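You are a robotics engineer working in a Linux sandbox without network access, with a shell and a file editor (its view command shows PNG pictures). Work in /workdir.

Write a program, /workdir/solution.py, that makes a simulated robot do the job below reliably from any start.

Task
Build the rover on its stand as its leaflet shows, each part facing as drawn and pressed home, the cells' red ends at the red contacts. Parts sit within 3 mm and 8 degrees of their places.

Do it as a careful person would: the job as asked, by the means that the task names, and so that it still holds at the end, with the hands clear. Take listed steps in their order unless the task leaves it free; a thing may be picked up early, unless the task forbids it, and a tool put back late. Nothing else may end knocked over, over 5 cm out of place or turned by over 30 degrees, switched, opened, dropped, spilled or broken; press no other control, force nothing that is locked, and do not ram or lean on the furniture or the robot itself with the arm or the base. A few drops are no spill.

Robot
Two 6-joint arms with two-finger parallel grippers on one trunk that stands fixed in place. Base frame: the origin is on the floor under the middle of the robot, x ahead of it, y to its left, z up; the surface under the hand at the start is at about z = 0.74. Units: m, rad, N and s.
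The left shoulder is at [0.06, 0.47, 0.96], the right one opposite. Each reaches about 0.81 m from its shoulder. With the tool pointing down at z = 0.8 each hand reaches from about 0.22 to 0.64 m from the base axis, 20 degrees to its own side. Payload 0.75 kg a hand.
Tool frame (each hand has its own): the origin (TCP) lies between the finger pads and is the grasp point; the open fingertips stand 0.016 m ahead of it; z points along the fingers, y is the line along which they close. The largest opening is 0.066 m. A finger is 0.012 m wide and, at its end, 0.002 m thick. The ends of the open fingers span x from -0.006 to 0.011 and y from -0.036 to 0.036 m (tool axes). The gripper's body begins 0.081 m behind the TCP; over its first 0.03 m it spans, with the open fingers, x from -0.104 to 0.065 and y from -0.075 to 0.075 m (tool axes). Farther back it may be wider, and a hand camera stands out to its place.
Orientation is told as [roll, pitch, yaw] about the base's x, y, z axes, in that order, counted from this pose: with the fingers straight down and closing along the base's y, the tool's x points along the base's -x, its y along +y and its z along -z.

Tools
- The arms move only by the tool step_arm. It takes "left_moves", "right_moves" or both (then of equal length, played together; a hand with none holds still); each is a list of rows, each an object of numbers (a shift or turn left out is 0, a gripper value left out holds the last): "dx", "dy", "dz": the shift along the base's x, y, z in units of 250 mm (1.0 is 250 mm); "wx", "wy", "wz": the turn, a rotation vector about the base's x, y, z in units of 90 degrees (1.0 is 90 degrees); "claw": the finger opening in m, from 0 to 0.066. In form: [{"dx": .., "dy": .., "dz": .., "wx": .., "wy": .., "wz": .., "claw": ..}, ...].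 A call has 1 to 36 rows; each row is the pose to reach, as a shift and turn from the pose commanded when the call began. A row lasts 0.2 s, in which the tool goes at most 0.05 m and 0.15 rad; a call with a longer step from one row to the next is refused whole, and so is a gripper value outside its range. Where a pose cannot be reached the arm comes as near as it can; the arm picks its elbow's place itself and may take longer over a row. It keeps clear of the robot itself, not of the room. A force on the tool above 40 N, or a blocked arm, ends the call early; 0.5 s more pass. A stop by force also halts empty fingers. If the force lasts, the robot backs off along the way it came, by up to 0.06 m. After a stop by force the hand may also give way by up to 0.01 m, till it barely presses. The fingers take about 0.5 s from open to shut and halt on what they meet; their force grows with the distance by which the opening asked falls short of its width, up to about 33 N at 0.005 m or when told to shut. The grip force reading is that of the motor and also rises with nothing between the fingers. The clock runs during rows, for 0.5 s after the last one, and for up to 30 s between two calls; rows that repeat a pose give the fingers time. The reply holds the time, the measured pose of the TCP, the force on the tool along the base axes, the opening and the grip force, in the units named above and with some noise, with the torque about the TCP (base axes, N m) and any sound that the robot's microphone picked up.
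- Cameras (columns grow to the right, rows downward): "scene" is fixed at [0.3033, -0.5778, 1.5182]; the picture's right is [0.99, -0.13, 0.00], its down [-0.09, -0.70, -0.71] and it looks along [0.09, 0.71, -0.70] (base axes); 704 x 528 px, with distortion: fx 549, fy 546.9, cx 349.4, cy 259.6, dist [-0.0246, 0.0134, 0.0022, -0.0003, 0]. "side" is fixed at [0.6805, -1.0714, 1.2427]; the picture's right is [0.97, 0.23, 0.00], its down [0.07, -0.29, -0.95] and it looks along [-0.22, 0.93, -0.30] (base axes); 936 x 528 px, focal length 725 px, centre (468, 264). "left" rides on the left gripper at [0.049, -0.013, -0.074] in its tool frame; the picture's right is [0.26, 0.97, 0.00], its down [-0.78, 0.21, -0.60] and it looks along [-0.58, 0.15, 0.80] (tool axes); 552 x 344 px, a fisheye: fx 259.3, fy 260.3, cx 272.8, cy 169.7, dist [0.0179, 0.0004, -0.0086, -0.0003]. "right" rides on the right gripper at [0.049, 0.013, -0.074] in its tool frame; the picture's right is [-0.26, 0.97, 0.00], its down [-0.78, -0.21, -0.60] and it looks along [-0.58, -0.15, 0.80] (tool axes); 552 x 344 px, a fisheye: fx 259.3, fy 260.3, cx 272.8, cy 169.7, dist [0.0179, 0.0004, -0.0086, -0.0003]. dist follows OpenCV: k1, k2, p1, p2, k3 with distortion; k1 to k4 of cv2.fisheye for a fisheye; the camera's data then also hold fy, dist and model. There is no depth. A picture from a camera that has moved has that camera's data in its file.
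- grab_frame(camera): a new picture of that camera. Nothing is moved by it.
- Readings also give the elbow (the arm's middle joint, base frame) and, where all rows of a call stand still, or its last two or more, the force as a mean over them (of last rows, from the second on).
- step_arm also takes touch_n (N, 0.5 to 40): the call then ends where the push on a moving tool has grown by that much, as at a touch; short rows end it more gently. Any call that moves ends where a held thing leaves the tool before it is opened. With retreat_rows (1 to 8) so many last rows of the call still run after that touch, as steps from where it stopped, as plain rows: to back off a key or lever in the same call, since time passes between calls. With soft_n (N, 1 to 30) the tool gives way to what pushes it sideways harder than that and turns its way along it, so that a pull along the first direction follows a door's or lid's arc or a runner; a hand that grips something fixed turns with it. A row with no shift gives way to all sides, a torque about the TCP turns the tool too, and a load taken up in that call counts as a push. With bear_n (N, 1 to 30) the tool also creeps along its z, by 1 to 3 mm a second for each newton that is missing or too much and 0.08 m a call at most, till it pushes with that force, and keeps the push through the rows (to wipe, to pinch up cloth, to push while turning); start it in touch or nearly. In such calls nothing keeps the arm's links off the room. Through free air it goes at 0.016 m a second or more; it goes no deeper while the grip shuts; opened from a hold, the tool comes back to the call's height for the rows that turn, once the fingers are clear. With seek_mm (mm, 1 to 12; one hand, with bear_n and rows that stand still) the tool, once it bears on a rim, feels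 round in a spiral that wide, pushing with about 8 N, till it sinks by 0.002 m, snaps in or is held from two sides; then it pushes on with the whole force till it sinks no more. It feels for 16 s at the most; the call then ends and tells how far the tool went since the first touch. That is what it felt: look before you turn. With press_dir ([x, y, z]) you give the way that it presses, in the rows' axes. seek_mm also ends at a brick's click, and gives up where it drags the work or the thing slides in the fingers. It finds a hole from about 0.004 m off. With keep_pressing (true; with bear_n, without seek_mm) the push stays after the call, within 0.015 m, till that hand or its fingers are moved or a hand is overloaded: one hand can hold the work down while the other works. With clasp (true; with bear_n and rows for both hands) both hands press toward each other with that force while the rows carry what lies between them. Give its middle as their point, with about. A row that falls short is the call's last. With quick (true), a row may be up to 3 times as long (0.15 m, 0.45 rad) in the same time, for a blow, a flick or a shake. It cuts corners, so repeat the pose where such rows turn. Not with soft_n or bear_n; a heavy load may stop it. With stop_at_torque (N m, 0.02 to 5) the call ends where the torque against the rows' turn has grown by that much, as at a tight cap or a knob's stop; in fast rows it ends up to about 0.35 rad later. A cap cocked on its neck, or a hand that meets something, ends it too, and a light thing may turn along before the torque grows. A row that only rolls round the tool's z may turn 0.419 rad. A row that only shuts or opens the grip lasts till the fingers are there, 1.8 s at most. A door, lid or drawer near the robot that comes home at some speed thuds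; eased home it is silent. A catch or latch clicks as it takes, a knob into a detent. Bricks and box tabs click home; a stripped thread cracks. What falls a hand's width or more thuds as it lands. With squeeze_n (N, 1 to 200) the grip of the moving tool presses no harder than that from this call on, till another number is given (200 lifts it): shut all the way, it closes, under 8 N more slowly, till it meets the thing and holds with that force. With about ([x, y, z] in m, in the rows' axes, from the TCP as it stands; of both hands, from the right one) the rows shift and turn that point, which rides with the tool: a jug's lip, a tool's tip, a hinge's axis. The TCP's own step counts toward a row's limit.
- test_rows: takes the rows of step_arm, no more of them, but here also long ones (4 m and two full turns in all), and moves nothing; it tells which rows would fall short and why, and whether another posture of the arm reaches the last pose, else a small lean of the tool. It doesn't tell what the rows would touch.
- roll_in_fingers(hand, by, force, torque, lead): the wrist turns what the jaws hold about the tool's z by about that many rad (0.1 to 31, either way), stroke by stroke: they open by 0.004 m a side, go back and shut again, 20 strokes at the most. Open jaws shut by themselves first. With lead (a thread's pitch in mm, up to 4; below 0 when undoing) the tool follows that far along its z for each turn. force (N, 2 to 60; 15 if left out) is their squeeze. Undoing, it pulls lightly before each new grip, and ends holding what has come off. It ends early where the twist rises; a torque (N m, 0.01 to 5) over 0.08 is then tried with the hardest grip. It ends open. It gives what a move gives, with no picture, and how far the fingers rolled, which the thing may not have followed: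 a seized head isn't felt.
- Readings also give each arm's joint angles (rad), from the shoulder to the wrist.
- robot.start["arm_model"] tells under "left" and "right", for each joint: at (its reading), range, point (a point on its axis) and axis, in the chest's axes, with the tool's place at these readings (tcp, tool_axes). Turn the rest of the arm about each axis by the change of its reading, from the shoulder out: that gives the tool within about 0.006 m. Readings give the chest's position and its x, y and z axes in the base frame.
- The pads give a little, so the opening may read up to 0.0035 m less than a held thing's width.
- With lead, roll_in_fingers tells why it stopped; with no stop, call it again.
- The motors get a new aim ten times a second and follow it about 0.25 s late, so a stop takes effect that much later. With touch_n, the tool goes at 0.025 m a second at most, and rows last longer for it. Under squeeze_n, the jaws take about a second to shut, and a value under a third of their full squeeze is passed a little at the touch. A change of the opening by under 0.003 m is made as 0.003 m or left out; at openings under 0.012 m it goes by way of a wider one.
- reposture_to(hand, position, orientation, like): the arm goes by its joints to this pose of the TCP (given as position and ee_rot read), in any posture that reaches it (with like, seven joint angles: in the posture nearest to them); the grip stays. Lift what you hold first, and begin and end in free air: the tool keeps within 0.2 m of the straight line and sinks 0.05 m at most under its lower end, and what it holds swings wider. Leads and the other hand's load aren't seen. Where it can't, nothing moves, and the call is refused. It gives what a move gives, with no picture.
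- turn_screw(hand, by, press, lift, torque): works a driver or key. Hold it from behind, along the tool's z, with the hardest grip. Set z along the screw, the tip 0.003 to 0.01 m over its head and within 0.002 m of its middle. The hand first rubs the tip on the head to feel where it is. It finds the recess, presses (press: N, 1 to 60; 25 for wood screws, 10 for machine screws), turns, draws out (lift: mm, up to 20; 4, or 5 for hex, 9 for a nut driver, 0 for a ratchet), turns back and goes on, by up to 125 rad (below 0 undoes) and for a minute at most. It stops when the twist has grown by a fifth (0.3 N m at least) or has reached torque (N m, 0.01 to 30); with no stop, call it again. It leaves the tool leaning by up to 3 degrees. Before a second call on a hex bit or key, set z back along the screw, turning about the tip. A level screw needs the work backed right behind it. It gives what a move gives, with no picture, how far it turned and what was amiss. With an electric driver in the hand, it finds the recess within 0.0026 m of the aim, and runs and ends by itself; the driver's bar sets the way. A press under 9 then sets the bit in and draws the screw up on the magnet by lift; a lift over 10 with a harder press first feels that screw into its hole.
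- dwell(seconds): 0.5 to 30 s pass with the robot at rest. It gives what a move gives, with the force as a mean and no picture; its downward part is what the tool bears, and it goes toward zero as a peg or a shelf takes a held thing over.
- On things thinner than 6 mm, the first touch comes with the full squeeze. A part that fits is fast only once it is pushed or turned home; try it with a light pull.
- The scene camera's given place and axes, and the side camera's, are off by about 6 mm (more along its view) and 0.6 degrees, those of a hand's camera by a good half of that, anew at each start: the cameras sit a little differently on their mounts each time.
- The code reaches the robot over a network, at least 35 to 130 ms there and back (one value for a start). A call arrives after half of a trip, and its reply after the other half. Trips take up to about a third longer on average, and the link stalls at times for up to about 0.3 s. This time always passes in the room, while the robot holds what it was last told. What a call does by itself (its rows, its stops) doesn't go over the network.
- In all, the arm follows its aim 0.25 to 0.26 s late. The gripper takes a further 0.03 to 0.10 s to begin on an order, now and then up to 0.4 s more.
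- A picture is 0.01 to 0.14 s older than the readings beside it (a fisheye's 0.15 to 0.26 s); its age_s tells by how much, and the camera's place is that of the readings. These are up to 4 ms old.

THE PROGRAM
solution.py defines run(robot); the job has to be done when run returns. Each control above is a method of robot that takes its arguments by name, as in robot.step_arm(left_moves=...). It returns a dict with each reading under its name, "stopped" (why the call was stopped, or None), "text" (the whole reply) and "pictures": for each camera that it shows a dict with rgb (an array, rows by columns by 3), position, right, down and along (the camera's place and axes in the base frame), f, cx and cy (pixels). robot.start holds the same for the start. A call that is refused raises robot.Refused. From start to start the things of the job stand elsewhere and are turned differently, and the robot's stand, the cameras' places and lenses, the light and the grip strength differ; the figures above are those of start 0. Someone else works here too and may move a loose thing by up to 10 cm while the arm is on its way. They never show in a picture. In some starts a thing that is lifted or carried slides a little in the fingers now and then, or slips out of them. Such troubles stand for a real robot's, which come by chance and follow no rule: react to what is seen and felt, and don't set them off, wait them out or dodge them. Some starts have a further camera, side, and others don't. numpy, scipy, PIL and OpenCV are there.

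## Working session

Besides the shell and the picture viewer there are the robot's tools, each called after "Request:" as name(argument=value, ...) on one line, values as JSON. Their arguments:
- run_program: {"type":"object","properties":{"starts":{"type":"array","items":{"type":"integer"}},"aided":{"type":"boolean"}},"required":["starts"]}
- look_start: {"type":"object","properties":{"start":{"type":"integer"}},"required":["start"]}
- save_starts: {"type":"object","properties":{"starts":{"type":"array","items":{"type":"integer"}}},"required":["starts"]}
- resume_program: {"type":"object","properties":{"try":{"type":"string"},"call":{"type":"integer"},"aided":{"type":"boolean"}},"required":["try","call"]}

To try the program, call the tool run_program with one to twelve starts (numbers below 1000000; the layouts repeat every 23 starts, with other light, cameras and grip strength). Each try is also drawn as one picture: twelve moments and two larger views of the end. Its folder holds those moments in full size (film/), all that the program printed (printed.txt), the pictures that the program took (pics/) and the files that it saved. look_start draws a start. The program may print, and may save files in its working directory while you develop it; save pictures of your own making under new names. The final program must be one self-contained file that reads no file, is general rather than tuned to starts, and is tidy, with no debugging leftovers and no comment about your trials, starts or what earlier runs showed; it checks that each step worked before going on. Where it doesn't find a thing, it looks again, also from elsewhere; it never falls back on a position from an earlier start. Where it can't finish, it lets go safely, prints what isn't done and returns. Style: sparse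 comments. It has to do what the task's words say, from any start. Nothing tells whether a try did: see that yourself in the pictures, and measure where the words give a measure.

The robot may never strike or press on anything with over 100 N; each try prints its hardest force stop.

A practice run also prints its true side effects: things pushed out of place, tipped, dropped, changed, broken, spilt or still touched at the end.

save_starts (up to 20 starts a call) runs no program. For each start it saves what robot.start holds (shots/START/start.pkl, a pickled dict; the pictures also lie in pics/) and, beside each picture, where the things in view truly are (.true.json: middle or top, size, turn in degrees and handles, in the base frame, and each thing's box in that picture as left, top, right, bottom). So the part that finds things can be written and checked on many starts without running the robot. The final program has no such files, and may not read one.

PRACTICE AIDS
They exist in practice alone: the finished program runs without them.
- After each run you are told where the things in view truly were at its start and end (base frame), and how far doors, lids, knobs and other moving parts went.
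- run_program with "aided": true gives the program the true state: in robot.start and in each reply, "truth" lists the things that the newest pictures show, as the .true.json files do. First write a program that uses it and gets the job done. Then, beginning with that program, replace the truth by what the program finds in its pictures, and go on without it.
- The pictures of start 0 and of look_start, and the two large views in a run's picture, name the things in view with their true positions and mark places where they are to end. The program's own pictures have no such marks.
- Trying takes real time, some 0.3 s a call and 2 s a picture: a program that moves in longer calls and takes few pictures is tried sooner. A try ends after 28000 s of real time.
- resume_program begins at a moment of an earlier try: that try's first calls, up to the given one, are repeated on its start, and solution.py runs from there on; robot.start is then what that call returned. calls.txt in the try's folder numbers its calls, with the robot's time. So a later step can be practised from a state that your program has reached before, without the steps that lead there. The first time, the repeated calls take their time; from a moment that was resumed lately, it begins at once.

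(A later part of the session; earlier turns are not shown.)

```bash
cd /workdir; for r in runs/038* runs/036*; do echo $r $(grep -o "rss [0-9]*" $r/dbg.txt | cut -c5- | tr '\n' ' '); done; cat tmp/dry.py; sed -n '/^def clearance/,/^def [a-z_]*(/p;/^def sphere_gap/,/^def [a-z_]*(/p;/^def cast/,/^def [a-z_]*(/p' src/a_geom.py; sed -n '/^class Looks/,/^def jittered/p' src/d_vis.py; grep -n "cache" src/*.py; sed -n '/^class Raking/,$p' src/i_plan.py
```

```text
runs/038_start218 436 436 436 438 440 440 440 440 440 440 440 440 440 440 440 440
runs/038_start226 438 438 614 614 614 614 614 614 614 614 614 614 614 614 614 614
runs/038_start227 465 465 466 466 466 466 466 466 466 466 466 466 466 466 466 466
runs/038_start228 465 465 465 466 466 466 466 466 466 466 466 466 466 466 466 466
runs/036_start184 443 443 443 443 444 445 465 465 466 466 466 466 466 466 466 466
runs/036_start186 571 571 572 572 572 572 572 674 674 674 674 674 674 674 674 674
runs/036_start189 462 463 463 463 463 463 463 463 463 463 463 463 463 463 463 463
runs/036_start190 437 438 438 444 444 444 444 444 444 444 444 444 444 444 444 444
runs/036_start191 435 435 436 436 436 436 436 436 436 436 436 436 436 436 436 436
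runs/036_start194 462 463 463 463 463 463 463 463 463 463 463 463 463 463 463 463
runs/036_start197 598 598 598 598 598 598 598 598 598 598 598 598 598 598 598 598
runs/036_start204 448 448 473 473 473 473 473 473 473 473 473 473 473 473 473 473
exec(open('/workdir/V.py').read())
np.set_printoptions(precision=1)
QUIET=("lies",'  feel','  press','  eased','grip','watch','closed','peck','slid','after','steady')
B=None
def dbg(*a):
    if not str(a[0]).startswith(QUIET): print('%4.0f'%(B.link.reply['t'] if B else 0),*a)
def dbg_after(*a): pass
class Kin:
    Refused=KeyboardInterrupt
    def __init__(s,b): s.b=b; s.cmd={a.name:a.motors.forward(a.aim) for a in b.arms}; s.r=dict(b.link.reply); s.r['t']=0; s.snap=False; s.want=None
    def step_arm(s,**k):
        r=s.r=dict(s.r); r['stopped']=None; r['text']='heard: snap'*s.snap; s.snap=False
        for a in s.b.arms:
            h=a.name
            if h+'_moves' in k:
                rows=k[h+'_moves']; assert len(rows)<=36; T0=P=s.cmd[h]; r['t']+=.6+.2*len(rows)
                for w in rows:
                    T=nudged(T0,row_step(w)); d=apart(P,T); assert d[0]<50 and d[1]<.15,d; P=T
                s.cmd[h]=T; qa=a.motors.solve(T)[0]; q=a.q; goal=qa+a.sag(qa+a.sag(qa)); pl=.8*a.play(goal); q=np.clip(q,goal-pl,goal+pl); T=a.motors.forward(q)
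                if (qa>JOINT_RANGE[:,1]).any() or (qa<JOINT_RANGE[:,0]).any(): print('LIMIT',h,qa)
                r[h+'_position']=T[:3,3]/1000; r[h+'_ee_rot']=Rotation.from_matrix(T[:3,:3]@TOOL_DOWN).as_euler('xyz'); r[h+"_ft_force"]=r[h+"_torque"]=np.zeros(3)
                if 'claw' in rows[-1]: r[h+'_finger_gap']=rows[-1]['claw'] or (s.want or 0)/1000
        return r
class Seen: sighted=True
class Dry(Builder):
    def look(s,arm,*but): return Seen
    def examine(s,part): pass
    @staticmethod
    def match(part,T,*a): return T,1.0
    def close_on(s,arm,part,seen,G,width,skew=(0,0)):
        s.link.robot.want=width-.8; g=Builder.close_on(s,arm,part,seen,G,width,skew); s.link.robot.want=None; return g
    def press(s,arm,*a): s.link.robot.snap=True; arm.grip(None)
def bench_at(run,i=18):
    L,b=bench_from(run,i,Dry)
    for a in b.arms: b.link.reply[a.name+"_ft_force"]=b.link.reply[a.name+"_torque"]=np.zeros(3); a.tare()
    b.link.robot=Kin(b); b.link.reply=b.link.robot.r; return b
if __name__=='__main__':
    B=bench_at(sys.argv[1],int(sys.argv[2]) if len(sys.argv)>2 else 18); t=time.time()
    for seat in SEATS:
        if not any(p.seat is seat for p in B.parts):
            try: B.fill(seat)
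            except Trouble as e: print('GAVE UP',e); B.stand_back()
    print('cpu',time.time()-t,'t',B.link.reply['t'])
def cast(bodies, origin, rays):
    """Depth, colour, normal and body of the first hit among (shape, pose) pairs."""
    n = len(rays)
    depth, colour, normal, body = np.full(n, np.inf), np.full(n, -1), np.zeros((n, 3)), np.full(n, -1)
    for k, (shape, T) in enumerate(bodies):
        R = T[:3, :3]
        to = apply(T, shape.middle) - origin
        reach = to @ to - shape.radius ** 2
        index = np.flatnonzero(rays @ to > np.sqrt(reach)) if reach > 0 else np.arange(n)
        if not len(index):
            continue
        d, which, nrm = shape.cast((origin - T[:3, 3]) @ R, rays[index] @ R)
        hit = d < depth[index]
        index = index[hit]
        depth[index], colour[index], normal[index], body[index] = d[hit], shape.colours[which[hit]], nrm[hit] @ R.T, k
    return depth, colour, normal, body


def clearance(bodies, centres, radii, most=30.0):
def clearance(bodies, centres, radii, most=30.0):
    """Least room between (shape, pose) pairs and each set of spheres, told up to a limit."""
    least = np.full(len(centres), float(most))
    for group in (radii > 12, radii <= 12):
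        sets = np.flatnonzero(least > -10)
        if not group.any() or not len(sets):
            continue
        points, reach = centres[sets][:, group].reshape(-1, 3), np.tile(radii[group], len(sets))
        room, low, high = np.full(len(points), float(most)), points.T.copy().min(1), points.T.copy().max(1)
        for shape, T in bodies:
            middle, half = apply(T, shape.middle), np.abs(T[:3, :3]) @ shape.half
            if length(np.maximum(np.abs(np.clip(middle, low, high) - middle) - half, 0)) > most + radii[group].max():
                continue
            local = (points - T[:3, 3]) @ T[:3, :3]
            index = np.flatnonzero(length(np.maximum(np.abs(local - shape.middle) - shape.half, 0)) <= room.clip(0) + reach)
            if len(index):
                room[index] = np.minimum(room[index], shape.distance(local[index], most + reach[index].max()) - reach[index])
        least[sets] = np.minimum(least[sets], room.reshape(len(sets), -1).min(1))
    return least


def sphere_gap(centres, radii, others, sizes):
def sphere_gap(centres, radii, others, sizes):
    """Least room between each set of spheres and one other set."""
    room = np.empty(len(centres))
    for k in range(0, len(centres), 100):
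        a = centres[k:k + 100]
        squares = (a * a).sum(2)[..., None] - 2 * a @ others.T + (others * others).sum(1)
        room[k:k + 100] = ((np.sqrt(np.abs(squares)) - sizes).min(2) - radii).min(1)
    return room
class Looks:
    """Samples of a shape's faces and edges as they show from each of many directions."""

    DIRECTIONS, FACES, EDGES = sphere_points(200), 80, 60

    def __init__(self, shape):
        n = len(self.DIRECTIONS)
        self.shape, self.ready = shape, np.zeros(n, bool)
        self.points = np.zeros((n, self.FACES + 2 * self.EDGES, 3), np.float32)
        self.colours, self.area, self.length = np.zeros((n, self.FACES), int), np.zeros(n), np.zeros(n)
        self.usual_area, self.usual_length = 1.5 * shape.half @ np.roll(shape.half, 1), 5 * shape.half.sum()

    def index(self, directions):
        index = (directions @ self.DIRECTIONS.T).argmax(1)
        for k in np.unique(index[~self.ready[index]]):
            self.draw(k)
        return index

    def draw(self, k):
        shape, R = self.shape, swing(EZ, self.DIRECTIONS[k])
        eye = shape.middle + R[:, 2] * (120 + 3 * shape.radius)
        flat = (shape.vertices - shape.middle) @ R[:, :2]
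        low, size = flat.min(0), np.ptp(flat, axis=0)
        lattice = (np.arange(600)[:, None] * (0.754878, 0.569840)) % 1
        rays = unit(shape.middle + (low + lattice * size) @ R[:, :2].T - eye)
        depth, which, _ = shape.cast(eye, rays)
        hit = np.flatnonzero(which >= 0)
        faces = np.resize(hit, self.FACES)
        to = shape.points - eye
        facing = (shape.normals * to[:, None]).sum(2) < 0
        weight = np.where(facing[:, 0] != facing[:, 1], 1, 0.5 * (shape.sharp & facing[:, 0]))
        weight = weight * np.linalg.norm(np.cross(shape.tangents, R[:, 2]), axis=1)
        edges = np.flatnonzero(shape.lot < weight)
        edges = edges[shape.cast(eye, unit(to[edges]))[0] > np.linalg.norm(to[edges], axis=1) - 0.5]
        self.area[k], self.length[k] = size.prod() * len(hit) / 600, len(edges) * shape.spacing
        edges = edges[np.linspace(0, len(edges) - 1, self.EDGES).astype(int)]
        self.points[k] = np.vstack([eye + rays[faces] * depth[faces, None], shape.points[edges],
                                    shape.points[edges] + 0.5 * shape.tangents[edges]])
        self.colours[k], self.ready[k] = shape.colours[which[faces]], True


class Clues:
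    """What speaks for a body near a spot in a picture: colours and edges that the known bodies don't explain."""

    def __init__(self, picture, spot, radius):
        self.picture, self.maps = picture, {}
        self.scale = picture.focal[0] / np.linalg.norm(spot - picture.T[:3, 3])
        centre, half = picture.project(spot)[0], 1.3 * radius * self.scale + 8
        self.low = np.clip(centre - half, 0, picture.size - 8).astype(int)
        self.high = np.clip(centre + half, self.low + 8, picture.size).astype(int)
        window = np.s_[self.low[1]:self.high[1], self.low[0]:self.high[0]]
        self.depth, known = (x[window] for x in picture.backdrop)
        self.rgb = picture.smooth[window]
        self.tones = picture.tones(self.rgb)
        self.usual = 0.02
        for colour, name in enumerate(COLOUR_NAMES):
            here = cv2.blur((known == colour).astype(np.float32), (5, 5))
            expected = np.minimum(2 * here, 1) * 0.6 + (0.1 if name == "mat" else 0.01)
            self.usual = self.usual + expected * density(self.tones, colour)
        gx, gy = (cv2.Sobel(self.rgb, -1, *d, scale=1 / 8) for d in ((1, 0), (0, 1)))
        xx, yy, xy = (gx * gx).sum(2), (gy * gy).sum(2), (gx * gy).sum(2)
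        floor = 6 + 6 * np.percentile(xx + yy, 35)
        drawn = cv2.morphologyEx(known.astype(np.uint8), cv2.MORPH_GRADIENT, np.ones((5, 5))) > 0
        self.edges = np.stack([yy - xx, -2 * xy], -1) * (np.where(drawn, np.float32(0.3), 1) / (xx + yy + floor))[..., None]

    def favour(self, colour):
        p = density(self.tones, colour)
        return (p - self.usual) / (p + self.usual)

    def blurred(self, colours, blur):
        if (colours, blur) not in self.maps:
            maps = np.dstack([self.favour(c) for c in colours] + [self.edges * np.float32(np.hypot(1, blur / 2))])
            self.maps[colours, blur] = cv2.GaussianBlur(maps, (0, 0), blur)
        return self.maps[colours, blur]

    def scores(self, looks, Ts, spread):
        """Colour and edge support for each pose, about 1 at best; spread is the poses' error in mm."""
        colours = np.unique(looks.shape.colours)
        maps = self.blurred(tuple(colours), 2.0 ** np.clip(np.round(np.log2(0.5 * spread * self.scale)), -1, 3))
        eye, R, p = self.picture.T[:3, 3], Ts[:, :3, :3], Ts[:, :3, 3]
        index = looks.index(np.einsum("hji,hj->hi", R, eye - p) - looks.shape.middle)
        points = looks.points[index] @ R.transpose(0, 2, 1) + p[:, None]
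        pixels = self.picture.project(points.reshape(-1, 3)).reshape(len(Ts), -1, 2) - self.low
        n, m = looks.FACES, looks.FACES + looks.EDGES
        at = np.clip(pixels[:, :m] + 0.5, 0, self.high - self.low - 1)
        u, v = at.astype(int).transpose(2, 0, 1)
        shown = (length(at - pixels[:, :m]) < 2) & (self.depth[v, u] > length(points[:, :m] - eye) - 3 - spread)
        faces = maps[v[:, :n], u[:, :n], np.searchsorted(colours, looks.colours[index])]
        dx, dy = unit(pixels[:, m:] - pixels[:, n:m]).transpose(2, 0, 1)
        edges = maps[v[:, n:], u[:, n:], -2] * (dx * dx - dy * dy) + maps[v[:, n:], u[:, n:], -1] * 2 * dx * dy
        return ((faces * shown[:, :n]).mean(1) * looks.area[index] / looks.usual_area,
                ((edges - 0.15) * shown[:, n:]).mean(1) * looks.length[index] / looks.usual_length)


def jittered(Ts, centre, shift, turn, copies):
src/c_models.py:157:@functools.cache
src/d_vis.py:22:        for cached in ("backdrop", "clues"):
src/d_vis.py:23:            vars(other).pop(cached, None)
src/d_vis.py:39:    @functools.cached_property
src/d_vis.py:56:    @functools.cached_property
src/f_bench.py:11:looks_of = functools.cache(Looks)
src/f_bench.py:14:@functools.cache
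src/g_parts.py:28:    @functools.cached_property
class Raking(Plan):
    """The goals are strokes in which a long part, stood on end, pushes another one to where it is easier to take."""

    def __init__(self, bench, stick, part):
        self.bench, self.part, self.goals, self.costs = bench, stick, [], []
        things = self.things(part)
        ways = [distance * rot(angle * DEG * EZ)[:, 0] for angle in range(0, 360, 15) for distance in (40, 70, 100, 130)]
        for cost, way in sorted(((self.pushing(part, things, way), way) for way in ways), key=lambda pair: pair[0]):
            if cost < np.inf and len(self.goals) < 80 and all(length(way - other) > 40 for _, other in self.goals):
                for extra, T in self.stances(part, things, way):
                    self.goals.append((T, way))
                    self.costs.append(cost + extra)
        if not self.goals:
            raise Trouble(f"the {part.name} can't be raked in")
        super().__init__(bench, stick)

    def pushing(self, part, things, way):
        """What it costs to have a part pushed this way: less where it ends near the robot and far from other things."""
        skin, end = apply(part.T, part.skin) - self.bench.sunk(part) * EZ, part.middle + way
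        shifts = [way + 45 * EZ] + [share * way + 2.5 * EZ for share in np.linspace(1, 15 / length(way), 10)]
        room = clearance(things, skin + np.array(shifts)[:, None], np.ones(len(skin)), 40)
        remoteness, farthest = self.bench.remoteness(end), max(self.bench.remoteness(part.middle) - 15, 620)
        if room.min() < 0 or (np.abs(end[:2] - (50, 0)) > (220, 390)).any() or remoteness > farthest:
            return np.inf
        return max(remoteness - 600, 0) / 12 + 60 / (room[:2].min() + 5) + length(way) / 100

    def stances(self, part, things, way):
        """Costs and poses of the stick behind a part from which it is free to go that way."""
        shape, heading = self.part.shape, swing(EX, unit(way + 0.01 * EY))
        skin, centre = apply(part.T, part.skin) - self.bench.sunk(part) * EZ, apply(part.T, part.kind.centre) * (1, 1, 0)
        behind, axis = ((centre - skin) @ unit(way)).max() + STROKE_GAP, np.eye(3)[shape.half.argmax()]
        path = np.linspace(0, 1, 10)[:, None, None] * (way + STROKE_GAP * unit(way)) + 4 * EZ
        for foot, spin, tilt in itertools.product((-axis, axis), range(4), (0, 25)):
            R = rot(-tilt * DEG * EY) @ heading @ rot(spin * np.pi / 2 * EZ) @ swing(foot, -EZ)
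            points = shape.points @ R.T
            sole = points[points[:, 2] < points[:, 2].min() + 8] @ heading
            toe = heading @ (sole[:, 0].max() + behind, (sole[:, 1].min() + sole[:, 1].max()) / 2, sole[:, 2].min())
            for floor in (0, PLATE)[:1 + (skin[:, 2].max() > 2 * PLATE + 1)]:
                T = pose(centre + floor * EZ - toe, R)
                if clearance(things, apply(T, self.part.skin) + path, np.ones(len(self.part.skin)), 8).min() > 3:
                    yield 15 / np.ptp(sole[:, 1]) + tilt / 25 + floor / 3, T
                    break

    def ending(self, arm, Gs, widths, slack=0.0):
        starts, ways = map(np.array, zip(*self.goals))
        cost = np.tile(self.costs, (len(Gs), 1))
        for share in (0, 1.1, 0.5):
            g, k = np.nonzero(np.isfinite(cost))
            Ts = poses(starts[k, :3, 3] + share * ways[k], starts[k, :3, :3]) @ Gs[g]
            # A stick may lean a little, which stretches the reach.
            Ts[:, :3, 3] += 4 * slack * unit(arm.chain.shoulder - Ts[:, :3, 3])
            cost[g, k] += hardship(arm, Ts, widths[g], 0, self.bench.obstacles(self.part), [35 * EZ], slack - 3) / 2
        return cost
```

```bash
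cd /workdir; wc -l src/*.py solution.py; cat src/j_build.py
```

```text
   265 src/a_geom.py
    21 src/a_zcolours.py
    77 src/b_kin.py
   178 src/c_models.py
   376 src/d_vis.py
   350 src/e_arm.py
   322 src/f_bench.py
   210 src/g_parts.py
   228 src/h_search.py
   325 src/i_plan.py
   579 src/j_build.py
  2901 solution.py
  5832 total


# ---------------------------------------------------------------- handling parts

class OutOfReach(Trouble):
    """No hand can get its fingers round a part."""


STEPS, SETBACKS, NEAR, FAR, STICKS = 26, 12, 648, 675, ("mast", "bumper")


class Handler(Finder):
    """Picks parts up, regrasps them and sets them down."""

    @staticmethod
    def held(part):
        return part.holder.tool @ part.grip

    @staticmethod
    def pinch(arm, part, G):
        arm.grip(0, 12 if part.kind.edgewise(G) else 200)

    def close_on(self, arm, part, seen, G, width, skew=(0, 0)):
        """From the standoff: moves the fingers round a part seen at this pose and shuts them; gives the grip."""
        T = skewed(seen @ G, skew)
        if not arm.glide(T @ pose((0, 0, -15)), 0.3) or arm.creep(T, PAD, T[:3, 2], 7) > 2.5 + self.leeway:
            raise Trouble(f"the fingers can't get round the {part.name}")
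        error = between(pose(PAD), inv(G) @ inv(seen) @ arm.tool @ pose(PAD)) * (1, 0, 1, 0, 1, 0)
        least = max(0.9 * width - 2.5, 0.15)
        if any(skew):
            arm.grip(0, 12)
        if not any(skew) or least < arm.gap < width + 6:
            self.pinch(arm, part, G)
        dbg("closed", part.name, error[[0, 2]], "gap %.1f of %.1f" % (arm.gap, width), arm.reading("grasp_force"))
        if not least < arm.gap < width + 3.5:
            raise Trouble(f"the {part.name} isn't between the fingers")
        return inv(G @ nudged(pose(PAD), error) @ pose(-PAD))

    def let_go(self, arm, T):
        """Opens the fingers as far as there is room, leaving their part at pose T, and draws the hand back."""
        part, opening = arm.load, arm.gap + np.array([16, 12, 9, 6.0])
        arm.load = part.holder = None
        roomy = clearance(self.obstacles(part), *hand_at(np.array([arm.tool] * 4), opening, arm.side)) > 1
        part.T = T
        arm.grip(opening[roomy.argmax() if roomy.any() else -1])
        self.withdraw(arm)

    def withdraw(self, arm):
        tool = arm.tool
        ways = [STANDOFF * unit(k * EZ - tool[:3, 2]) for k in (0, 0.4, 1, 3)]
        rooms = [self.room(arm, np.array([arm.joints(shifted(tool, way * k)) for k in (0.25, 0.5, 1)])).min()
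                 if np.isfinite(arm.strain(shifted(tool, way)[None])[1][0]) else -np.inf for way in ways]
        arm.glide(shifted(tool, ways[np.argmax(np.minimum(rooms, 1) - np.arange(4) * 0.3)]), 0.2)

    def way_out(self, arm):
        """The way to lift what a hand has just taken: straight up, unless something hangs over it."""
        tool = arm.tool
        ways = [30 * unit(EZ - k * tool[:3, 2] * (1, 1, 0)) for k in (0, 1, 4)]
        rooms = [self.room(arm, np.array([arm.joints(shifted(tool, way * k)) for k in (0.5, 1)])).min() for way in ways]
        return ways[np.argmax(np.minimum(rooms, 0) - np.arange(3))]

    def fetch(self, plan, lift=None):
        """Picks a part up from where it was just examined."""
        part = plan.part
        seen, part.T = part.T, shifted(part.T, -self.sunk(part) * EZ)
        for _, arm, G, width, skew in plan.picks()[:10]:
            self.park(self.other(arm))
            T, opening = skewed(part.T @ G, skew), width + OPEN + 0.3 * np.abs(skew).sum()
            route = self.route(arm, arm.joints(T @ BACK), opening)
            dbg("pick", part.name, arm.name, "cost %.1f" % _, skew, width, G[:3, 2], apply(G, PAD), "sunk %.1f" % (seen - part.T)[2, 3], "" if route else "NO ROUTE")
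            if route:
                break
        else:
            raise OutOfReach(f"the {part.name} can't be reached")
        try:
            if not arm.follow(route, claw=opening):
                raise Trouble("the arm was stopped on its way")
            seen, score = self.match(part, seen, [self.look(arm, part)], (2, 2, 1), (2, 2, 4))
            if score < FAINTEST:
                raise Trouble(f"the {part.name} isn't where it was seen")
            part.taken(arm, self.close_on(arm, part, seen, G, width, skew), width, score)
        except Trouble:
            arm.shunned.append(T)
            arm.grip(opening)
            self.withdraw(arm)
            raise
        arm.glide(shifted(arm.tool, self.way_out(arm) if lift is None else lift), 0.2)
        try:
            self.check_grip(arm)
        except Missing:
            arm.shunned.append(T)
            raise

    def check_grip(self, arm, witness=None):
        """Looks at how the part sits in the fingers, with the other hand's camera too if that is the witness."""
        part = arm.load
        pictures = [self.look(hand, part) for hand in (witness, arm) if hand]
        pictures, tool = [p for p in pictures[:-1] if p.sighted] + pictures[-1:], arm.tool
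        alone, T = len(pictures) == 1, tool @ shifted(part.grip, -apply(part.grip, part.pinched) * EY)
        shift, turn = ((2, 0.5, 1.5), (2, 6, 2)) if alone else (2.5, (3, 6, 3))
        seen, score = self.match(part, T, pictures, shift, turn, tool[:3, :3])
        if score < 0.6 * part.likeness or not alone:
            wider = self.match(part, T, pictures, (6, 1.5, 6), (6, 25, 6), tool[:3, :3])
            seen, score = wider if wider[1] > score + 0.1 else (seen, score)
        for angle in (-55, 55) if alone and score < 0.6 * part.likeness else ():
            pivot = tool @ pose(PAD, rot(angle * DEG * EY)) @ pose(-PAD) @ inv(tool)
            swung = self.match(part, pivot @ T, pictures, (3, 0.5, 3), (3, 10, 3), tool[:3, :3])
            seen, score = swung if swung[1] > score + 0.25 else (seen, score)
        dbg("grip" if alone else "watch", part.name, "%.2f" % score, "gap %.1f" % arm.gap, ang(between(part.grip @ pose(part.kind.tip), inv(tool) @ seen @ pose(part.kind.tip))), "BLIND" * bool(witness and alone))
        if arm.gap < 0.6 and (part.width > 3 or score < FAINTEST):
            part.T = T
            arm.load = part.holder = None
            raise Missing(part, "has slipped out")
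        if score > 0.1:
            part.grip, part.likeness = inv(tool) @ seen, score if alone else part.likeness

    def carry(self, arm, T):
        """Brings the held part to a pose."""
        part, grip = arm.load, arm.load.grip
        self.travel(arm, arm.joints(T @ inv(grip)), pace=0.7)
        self.check_grip(arm)
        if apart(grip, part.grip)[1] > 12 * DEG:
            raise Trouble(f"the {part.name} has turned in the fingers")

    def yield_to(self, giver, taker):
        """Takes the giver's fingers off a part that both hands hold; they shut on it again if the hands cling together."""
        part, tools = giver.load, (giver.tool, taker.tool)
        giver.grip(part.width + OPEN)
        if giver.gap > part.width + OPEN / 2:
            if giver.glide(giver.tool @ BACK, 0.2) and apart(tools[1], taker.tool)[0] < 8:
                giver.load = None
                return
            giver.glide(tools[0], 0.2)
        self.pinch(giver, part, inv(part.grip))
        raise Trouble("the fingers are in each other's way")

    def hand_over(self, giver, T, G, width):
        part, taker = giver.load, self.other(giver)
        self.carry(giver, T)
        self.travel(taker, taker.joints(self.held(part) @ G @ BACK), width + OPEN)
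        seen, score = self.match(part, self.held(part), [self.look(taker, part)], 2, 2)
        gap = giver.gap
        try:
            if score < FAINTEST:
                raise Trouble(f"the {taker.name} hand can't make out the {part.name}")
            grip = self.close_on(taker, part, seen, G, width)
            if not 0.97 * width - 1.6 < taker.gap < width + 1.5 or abs(giver.gap - gap) > 1.5:
                raise Trouble(f"the {taker.name} hand has no proper hold of the {part.name}")
            self.yield_to(giver, taker)
        except Trouble:
            taker.grip(width + OPEN)
            taker.glide(taker.tool @ BACK, 0.3)
            raise
        part.taken(taker, grip, width, score)
        giver.glide(giver.tool @ BACK)
        self.park(giver)
        self.check_grip(taker)

    def set_down(self, arm, T):
        part = arm.load
        self.carry(arm, shifted(T, 30 * EZ))
        arm.glide(shifted(T, 8 * EZ) @ inv(part.grip), 0.3)
        arm.creep(shifted(T, -1.5 * EZ) @ inv(part.grip), apply(part.grip, part.shape.middle), -EZ)
        self.let_go(arm, self.held(part))

    def put_aside(self, arm, passing=False):
        """Lays a part down within easy reach; with passing, by way of the other hand where that is better."""
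        part = arm.load
        plan, G = Plan(self, part), inv(part.grip)
        self.park(self.other(arm))
        costs, Ts = plan.lay_downs(arm, G, part.width)
        least = costs.min(initial=DETOUR)
        for cost, *rest in plan.meetings(arm, G, part.width)[:1] if passing and least > HANDOVER else ():
            if cost < least:
                self.hand_over(arm, *rest)
                return self.put_aside(self.other(arm))
        if not len(costs):
            costs, Ts = plan.lay_downs(arm, G, part.width, False)
        dbg("aside", part.name, arm.name, costs[:1], apply(Ts[0], part.shape.middle) if len(Ts) else "BACK")
        if not len(costs) and not arm.reaches(part.T @ G):
            raise Trouble(f"no place to leave the {part.name}")
        self.set_down(arm, Ts[0] if len(costs) else part.T)

    def forward(self, plan, finish):
        """Finishes a plan with the grasp that holds the part, or has it grasped anew where that is the better way."""
        part = plan.part
        arm, G = part.holder, inv(part.grip)
        if not -4 < arm.gap - part.width < 0.6 + self.leeway:
            self.put_aside(arm)
            raise Trouble(f"the {part.name} sat askew in the fingers")
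        direct = plan.ending(arm, G[None], np.array([part.width]), 1.5)[0]
        ways = [(direct.min(), finish, [plan.goals[direct.argmin()]])]
        if direct.min() > RELAY:
            for regrasps in (1, 2, 3):
                ways += [(cost, self.hand_over, rest) for cost, *rest in plan.meetings(arm, G, part.width)[:1]]
                ways += [(cost, self.set_down, rest) for cost, *rest in plan.relays(arm, G, part.width)[:1]]
                if min(way[0] for way in ways) < (regrasps + 1) * HANDOVER + 2 or regrasps == 3:
                    break
                plan.sweep({arm: plan.grasps.costs for arm in self.arms})
        cost, action, arguments = min(ways, key=lambda way: way[0])
        dbg("next", part.name, arm.name, [(getattr(way[1], "__name__", "finish"), round(float(way[0]), 1)) for way in ways])
        if np.isinf(cost):
            return self.put_aside(arm)
        self.park(self.other(arm))
        return action(arm, *arguments)

    def persist(self, name, step, near=(0, 0, 0)):
        """Repeats a step on a loose part until it succeeds, with a little less room to spare after each setback."""
        setbacks, fumbles, shaken, reason = 0, 0, False, f"the {name} isn't in place"
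        for arm in self.arms:
            arm.shunned = []
        for _ in range(STEPS):
            spare, self.leeway = [part for part in self.parts if part.name == name and not part.seat], min(setbacks / 2, 2)
            part = min(spare, key=lambda part: -1 if part.holder else np.inf if part.T is None else length(part.middle - near))
            if part.T is None:
                self.search(spare)
                continue
            try:
                for arm in self.arms:
                    if arm.load and shaken:
                        self.check_grip(arm)
                    if arm.load and (arm.load is not part or fumbles > 1):
                        self.put_aside(arm, not fumbles)
                fumbles, shaken = fumbles if part.holder else 0, False
                if step(part):
                    return
            except Missing as trouble:
                dbg("!!", trouble)
                spot, trouble.part.T, reason = trouble.part.middle, None, trouble
                self.survey(spot)
            except Trouble as trouble:
                dbg("!!", trouble)
                setbacks, fumbles, shaken, reason = setbacks + 1, fumbles + 1, True, trouble
                if part.seat:
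                    return
                if setbacks == SETBACKS:
                    break
                if setbacks == SETBACKS // 2 and not any(arm.load for arm in self.arms) and name not in RACKED:
                    # What can't be taken time after time may only look like the part.
                    part.dismissed, part.T = [(part.shape, part.T)], None
                    self.survey()
        raise Trouble(reason)

    # ------------------------------------------------------------ parts that lie too far away

    def stroke(self, arm, goal):
        """Feels for the mat with the end of the held part and draws it along just above."""
        (start, way), stick = goal, arm.load
        self.carry(arm, shifted(start, 35 * EZ))
        T, feet = start @ inv(stick.grip), apply(start, stick.kind.corners)
        foot = apply(inv(T), feet[feet[:, 2].argmin()])
        height = min(cast(self.bodies(), corner + EZ, -EZ[None])[0][0] - 1 for corner in feet)
        if not arm.glide(shifted(T, 10 * EZ), 0.3):
            raise Trouble("the arm was stopped on its way")
        arm.creep(shifted(T, -(height + 4) * EZ), foot, -EZ)
        arm.ease(foot, -EZ)
        T = shifted(arm.tool, (height + 1.5) * EZ)
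        dbg("stroke", stick.name, arm.name, way, "height %.1f" % apply(arm.tool, foot)[2])
        drawn = arm.glide(T, 0.1) and arm.glide(shifted(T, way + STROKE_GAP * unit(way)), 0.12)
        arm.glide(shifted(arm.tool, 35 * EZ - 5 * unit(way)), 0.2)
        return way if drawn else way / 2

    def stick_for(self, part):
        """The long part with which this one is best pushed toward the robot."""
        sticks = [other for other in self.parts
                  if other.name in STICKS and other.T is not None and not other.seat and other is not part]
        costs = {None: DETOUR}
        for stick in [stick for stick in sticks if stick.holder] or sticks:
            with contextlib.suppress(Trouble):
                plan = Raking(self, stick, part)
                costs[stick] = 0 if stick.holder else min((way[0] for way in plan.picks()), default=np.inf)
        dbg("rake", part.name, part.middle, [(stick and stick.name, round(float(cost), 1)) for stick, cost in costs.items()])
        stick = min(costs, key=costs.get)
        if not stick:
            raise Trouble(f"the {part.name} can't be reached")
        return stick

    def rake(self, part):
        def stroke(arm, goal):
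            part.T = shifted(part.T, self.stroke(arm, goal))
            return True

        def step(stick):
            if stick.holder:
                return self.forward(Raking(self, stick, part), stroke)
            self.examine(stick)
            self.fetch(Raking(self, stick, part))

        for _ in range(3):
            self.persist(self.stick_for(part).name, step)
            self.examine(part)
            if self.remoteness(part.middle) < FAR:
                break

    def obtain(self, plan):
        """Picks a part up, or rakes it in where no hand gets to it."""
        try:
            self.fetch(plan)
        except OutOfReach:
            if self.remoteness(plan.part.middle) < FAR and self.leeway < 1.5:
                raise
            self.rake(plan.part)

    def bring_near(self, part):
        """Takes a part one step toward a place within easy reach; True once it lies there."""
        if part.holder:
            self.put_aside(part.holder, self.leeway < 2)
            return True
        if self.remoteness(part.middle) < NEAR:
            return True
        self.examine(part)
        self.obtain(Plan(self, part))


# ---------------------------------------------------------------- building

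# Steps of push and of the rubbing force across it, in newtons.
FEELING = (6, 0), (7, 1.5), (7, 2.5), (7, 2.5), (8, 3.5)
PRESSING = (13, 0), (19, 0), (24, 0), (28, 0), (28, 2), (31, 0), (30, 3)
HOLDING = 9


class Builder(Handler):
    """Sets the parts in and presses them home."""

    def place(self, seat, like, height=0.0):
        return shifted(self.rover @ seat.T @ like, -height * seat.push)

    def touch(self, arm, spots, costs, way, avoid=None):
        """Sets the fingertips on the best of these spots; gives the point of the tool that touches."""
        Ts, tips, _ = touches(arm, spots, costs, way, self.obstacles(), avoid)
        for T, tip in zip(Ts[:40:4], tips[::4]):
            route = self.route(arm, arm.joints(shifted(T, -30 * way)), 0)
            if route and arm.follow(route, claw=0):
                self.look(arm)
                dbg("touch", arm.name, apply(T, tip), T[:3, 2], "gap %.1f" % arm.gap)
                if arm.glide(shifted(T, -8 * way), 0.3):
                    arm.creep(shifted(T, 5 * way), tip, way, 5)
                    return tip
        raise Trouble(f"the {arm.name} hand finds no way to press")

    @staticmethod
    def lift_off(arm, point, way):
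        """Takes the fingertips off again, standing them more upright where they cling."""
        arm.ease(point, way)
        begin = arm.tool @ pose(point)
        for turn in (0, 12, 24):
            T = nudged(begin, np.r_[0, 0, 0, unit(np.cross(begin[:3, 2], way)) * turn * DEG]) @ pose(-point)
            if turn:
                arm.glide(T, 0.2)
            arm.glide(shifted(T, -9 * way), 0.1)
            dbg("  lift", arm.name, turn, "%.1f" % apart(T, arm.tool)[0], arm.force)
            if apart(T, arm.tool)[0] > 6 or arm.force @ way < 4:
                break
        arm.glide(shifted(arm.tool, -22 * way), 0.2)

    def swept(self, arm, seat):
        """Spheres that fill the room which an arm takes as it works at a seat."""
        tools = [shifted(arm.tool, k * seat.push) for k in (-20, 0, seat.depth + 12)]
        centres, radii = self.bulk(arm, np.array([arm.joints(T) for T in tools]))
        return centres.reshape(-1, 3), np.tile(radii, len(tools))

    def hold_down(self, arm, avoid=None):
        """Rests the fingertips firmly on the rover; gives the point of the tool that touches."""
        spots = apply(self.rover, np.c_[RESTS, np.full(len(RESTS), 200)])
        spots[:, 2] -= [cast(self.bodies(), spot + (0, 2, 0), -EZ[None])[0][0] for spot in spots]
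        tip = self.touch(arm, spots, (130 / (spots[:, 0] - STAND_END)) ** 2, -EZ, avoid)
        for _ in range(2):
            arm.bear(HOLDING, tip, -EZ)
        return tip

    @contextlib.contextmanager
    def steadied(self, worker, seat):
        """Holds the chassis down with the other hand where a push could tip it; tells whether a push is safe."""
        arm, tip = self.other(worker), None
        if seat.overhangs:
            with contextlib.suppress(Trouble):
                tip = self.hold_down(arm, self.swept(worker, seat))
            dbg("hold" if tip is not None else "no hold")
        yield tip is not None or not seat.overhangs
        if tip is not None:
            self.lift_off(arm, tip, -EZ)

    def watch(self, arm, seat, eyes):
        """Looks at the held part from a second side too, another one than the last of these eyes."""
        part, helper = arm.load, self.other(arm)
        marks = apply(self.held(part), np.vstack([part.skin[:6], [part.kind.tip] * 3]))
        with contextlib.suppress(Trouble):
            self.go_to_view(helper, marks, 160 + part.shape.radius / 3, elevation=35, but=[part],
                            unlike=[(arm.tool @ arm.mount)[:3, 3]] + eyes[-1:], avoid=self.swept(arm, seat))
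            eyes.append((helper.tool @ helper.mount)[:3, 3])
            dbg("  eyes", length(eyes[-1] - marks.mean(0)), np.degrees(np.arccos(unit(eyes[-1] - marks.mean(0)) @ unit((arm.tool @ arm.mount)[:3, 3] - marks.mean(0)))))
        self.check_grip(arm, helper)

    def line_up(self, arm, seat, like, eyes):
        """Holds the part just off its socket."""
        part = arm.load
        for again in (False, True, True):
            if not arm.glide(self.place(seat, like, seat.depth + 10) @ inv(part.grip), 0.2):
                raise Trouble("the arm was stopped on its way")
            grip = part.grip
            if again:
                self.check_grip(arm, self.other(arm))
            else:
                self.watch(arm, seat, eyes)
            if (np.array(part.kind.gap(grip, part.grip)) < (2.5, 2.5 * DEG)).all():
                break
        dbg_facing(part)
        if abs(arm.gap - part.width) > 4:
            raise Trouble(f"the {part.name} has turned in the fingers")
        if part.facing < -0.5:
            part.grip, part.pinched, part.facing = part.grip @ ABOUT_FACE, apply(ABOUT_FACE, part.pinched), -part.facing
            arm.glide(shifted(arm.tool, -25 * seat.push), 0.2)
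            raise Trouble(f"the {part.name} faces the wrong way")
        if not arm.reaches(self.place(seat, like, -2) @ inv(part.grip)):
            arm.shunned.append(arm.tool)
            raise Trouble(f"the {part.name} doesn't reach its seat as it is held")

    def drive(self, arm, seat, goal, firmly):
        """Feels for the socket and, once the part stands in it, presses it in."""
        part, snaps, way = arm.load, self.link.snaps, seat.push
        point, target = apply(part.grip, part.kind.tip), apply(goal, part.kind.tip)

        def errors():
            error = target - apply(arm.tool, point)
            dbg("  feel", -error, "push %.1f" % arm.push(way), arm.force)
            return error @ way, error - (error @ way) * way

        arm.creep(goal @ inv(part.grip), point, way, seat.depth)
        left, aside = errors()
        for force, rub in FEELING:
            if left < seat.inside or length(aside) > 5 or self.link.snaps > snaps:
                break
            firmly &= arm.bear(force, point, way, rub, unit(aside) * np.clip(1.5 * length(aside) - 0.8, 0, 2.5))
            left, aside = errors()
        if firmly and left < seat.inside + 1.4 and length(aside) < 3.5:
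            self.press(arm, point, way, left, snaps)
        arm.ease(point, way)

    def press(self, arm, point, way, travel, snaps):
        """Pushes ever harder until a part has snapped home since that count, or gives way where it shouldn't."""
        begin = apply(arm.tool, point)
        for force, rub in PRESSING:
            moved = apply(arm.tool, point) - begin
            if self.link.snaps > snaps or length(np.cross(moved, way)) > 5 or moved @ way > travel + 3 + 0.2 * arm.push(way):
                break
            if not arm.bear(force, point, way, rub):
                break
            dbg("  press", apply(arm.tool, point) - begin, "push %.1f" % arm.push(way), arm.force, self.link.snaps - snaps)

    def perched(self, part, seat, T):
        """Whether a part at pose T stands in its socket."""
        goal = self.place(seat, pose())
        error = apply(T, part.kind.tip) - apply(goal, part.kind.tip)
        return (part.kind.gap(T, goal)[1] < 8 * DEG and length(np.cross(error, seat.push)) < 2.2
                and -3 < -error @ seat.push < seat.inside + 0.5)

    def settle(self, part, seat):
        part.seat, part.T = seat, self.place(seat, pose())

    def insert(self, seat, arm, like):
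        """Sets the held part in its socket and lets go once it has snapped home or stands there safely."""
        part, snaps, eyes = arm.load, self.link.snaps, []
        part.pressed = 0
        self.carry(arm, self.place(seat, like, seat.depth + 25))
        for attempt in range(3):
            self.line_up(arm, seat, like, eyes)
            dbg("peck", part.name, attempt)
            astray = 0.5 * attempt * unit(np.cross(seat.push, RANDOM.normal(size=3)))
            with self.steadied(arm, seat) as safe:
                self.drive(arm, seat, shifted(self.place(seat, like), astray), safe)
            if self.link.snaps <= snaps:
                self.watch(arm, seat, eyes)
                dbg("unsnapped", part.name, ang(between(self.place(seat, like) @ pose(part.kind.tip), self.held(part) @ pose(part.kind.tip))))
            if self.link.snaps > snaps or self.perched(part, seat, self.held(part)):
                self.let_go(arm, self.held(part))
                if self.link.snaps > snaps:
                    self.settle(part, seat)
                self.look(arm)
                dbg_after(self, arm, part, seat, like)
                return
            arm.glide(shifted(arm.tool, -(seat.depth + 5) * seat.push), 0.1)
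        arm.shunned.append(self.place(seat, like) @ inv(part.grip))
        raise Trouble(f"the {part.name} doesn't go in")

    def press_home(self, part, seat):
        """Presses a part that stands in its socket home with the fingertips."""
        goal, snaps = self.place(seat, pose()), self.link.snaps
        height = (apply(goal, part.kind.tip) - apply(part.T, part.kind.tip)) @ seat.push
        spots, costs = apply(goal, seat.tops) - height * seat.push, np.zeros(len(seat.tops))
        arm = min(self.arms, key=lambda arm: touches(arm, spots, costs, seat.push, self.obstacles())[2].min(initial=99)
                  + unsteadiness(self.other(arm), seat))
        self.park(self.other(arm))
        tip = self.touch(arm, spots, costs, seat.push)
        arm.shunned.append(arm.tool)
        with self.steadied(arm, seat) as safe:
            if safe:
                self.press(arm, tip, seat.push, max(height, 0) + 1, snaps)
                part.pressed += 1
            arm.ease(tip, seat.push)
        self.lift_off(arm, tip, seat.push)
        if self.link.snaps > snaps:
            self.settle(part, seat)
        self.look(arm)
        dbg("pressed home", part.name, bool(part.seat), "%.1f" % height)

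    def advance(self, seat, part):
        """Takes a part one step toward its seat; True once it is home."""
        if part.holder:
            self.forward(Seating(self, part, seat), functools.partial(self.insert, seat))
            return bool(part.seat)
        self.examine(part)
        shift, turn = part.kind.gap(part.T, self.place(seat, pose()))
        dbg("lies", part.name, "%.1f %.1f" % (shift, turn / DEG), part.pressed)
        if not self.perched(part, seat, part.T):
            self.obtain(Seating(self, part, seat))
        elif part.pressed < 3:
            self.press_home(part, seat)
        elif shift < 2 and turn < 4 * DEG:
            self.settle(part, seat)
        else:
            self.fetch(Seating(self, part, seat), -(seat.depth + 12) * seat.push)
        return bool(part.seat)

    def level(self):
        """Draws a chassis that has caught tilted on its stand toward its raised end, until it drops back."""
        for _ in range(4):
            tilt, arm = rotvec(self.rover)[1], min(self.arms, key=lambda arm: length(arm.chain.shoulder))
            if abs(tilt) < DEG or any(hand.load for hand in self.arms):
                return
            with contextlib.suppress(Trouble):
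                self.park(self.other(arm))
                tip, way = self.hold_down(arm), -np.sign(tilt) * EX
                begin = apply(arm.tool, tip)
                for force in (5, 7, 9, 10, 11):
                    arm.bear(HOLDING, tip, -EZ, 0, force * way)
                    dbg("  draw", force, apply(arm.tool, tip), arm.force)
                    if (apply(arm.tool, tip) - begin) @ way > 4:
                        break
                self.lift_off(arm, tip, -EZ)
            for elevation in (45, 65):
                with contextlib.suppress(Trouble):
                    self.look(self.observer(CHASSIS.middle, 220, elevation=elevation))

    def fill(self, seat):
        # A part that lies far away has to come near while another is still loose and can rake it in.
        early = ("mast",) if seat is SEATS[0] else ("mast", "range sensor") if seat.name == "bumper" else ()
        for name in early:
            with contextlib.suppress(Trouble):
                self.persist(name, self.bring_near)
        while not any(part.seat is seat for part in self.parts):
            self.persist(seat.name, functools.partial(self.advance, seat), seat.T[:3, 3])
            snaps = self.link.snaps
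            self.stand_back()
            for part in self.parts:
                if part.seat is seat and self.link.snaps < snaps:
                    dbg("!! popped", part.name)
                    part.seat = None
        self.level()

    def stand_back(self):
        """Lays down whatever is still held and takes the hands away."""
        for arm in sorted(self.arms, key=lambda arm: bool(arm.load)):
            with contextlib.suppress(Trouble):
                if arm.load:
                    self.put_aside(arm)
            with contextlib.suppress(Trouble):
                self.park(arm)


def run(robot):
    builder = Builder(robot, [Part(seat.name) for seat in SEATS])
    try:
        builder.survey(pictures=builder.set_up())
        for seat in SEATS:
            builder.fill(seat)
    except Trouble as trouble:
        print(f"Not finished: {trouble}. Not in place:", ", ".join(part.name for part in builder.parts if not part.seat))
    builder.stand_back()
```

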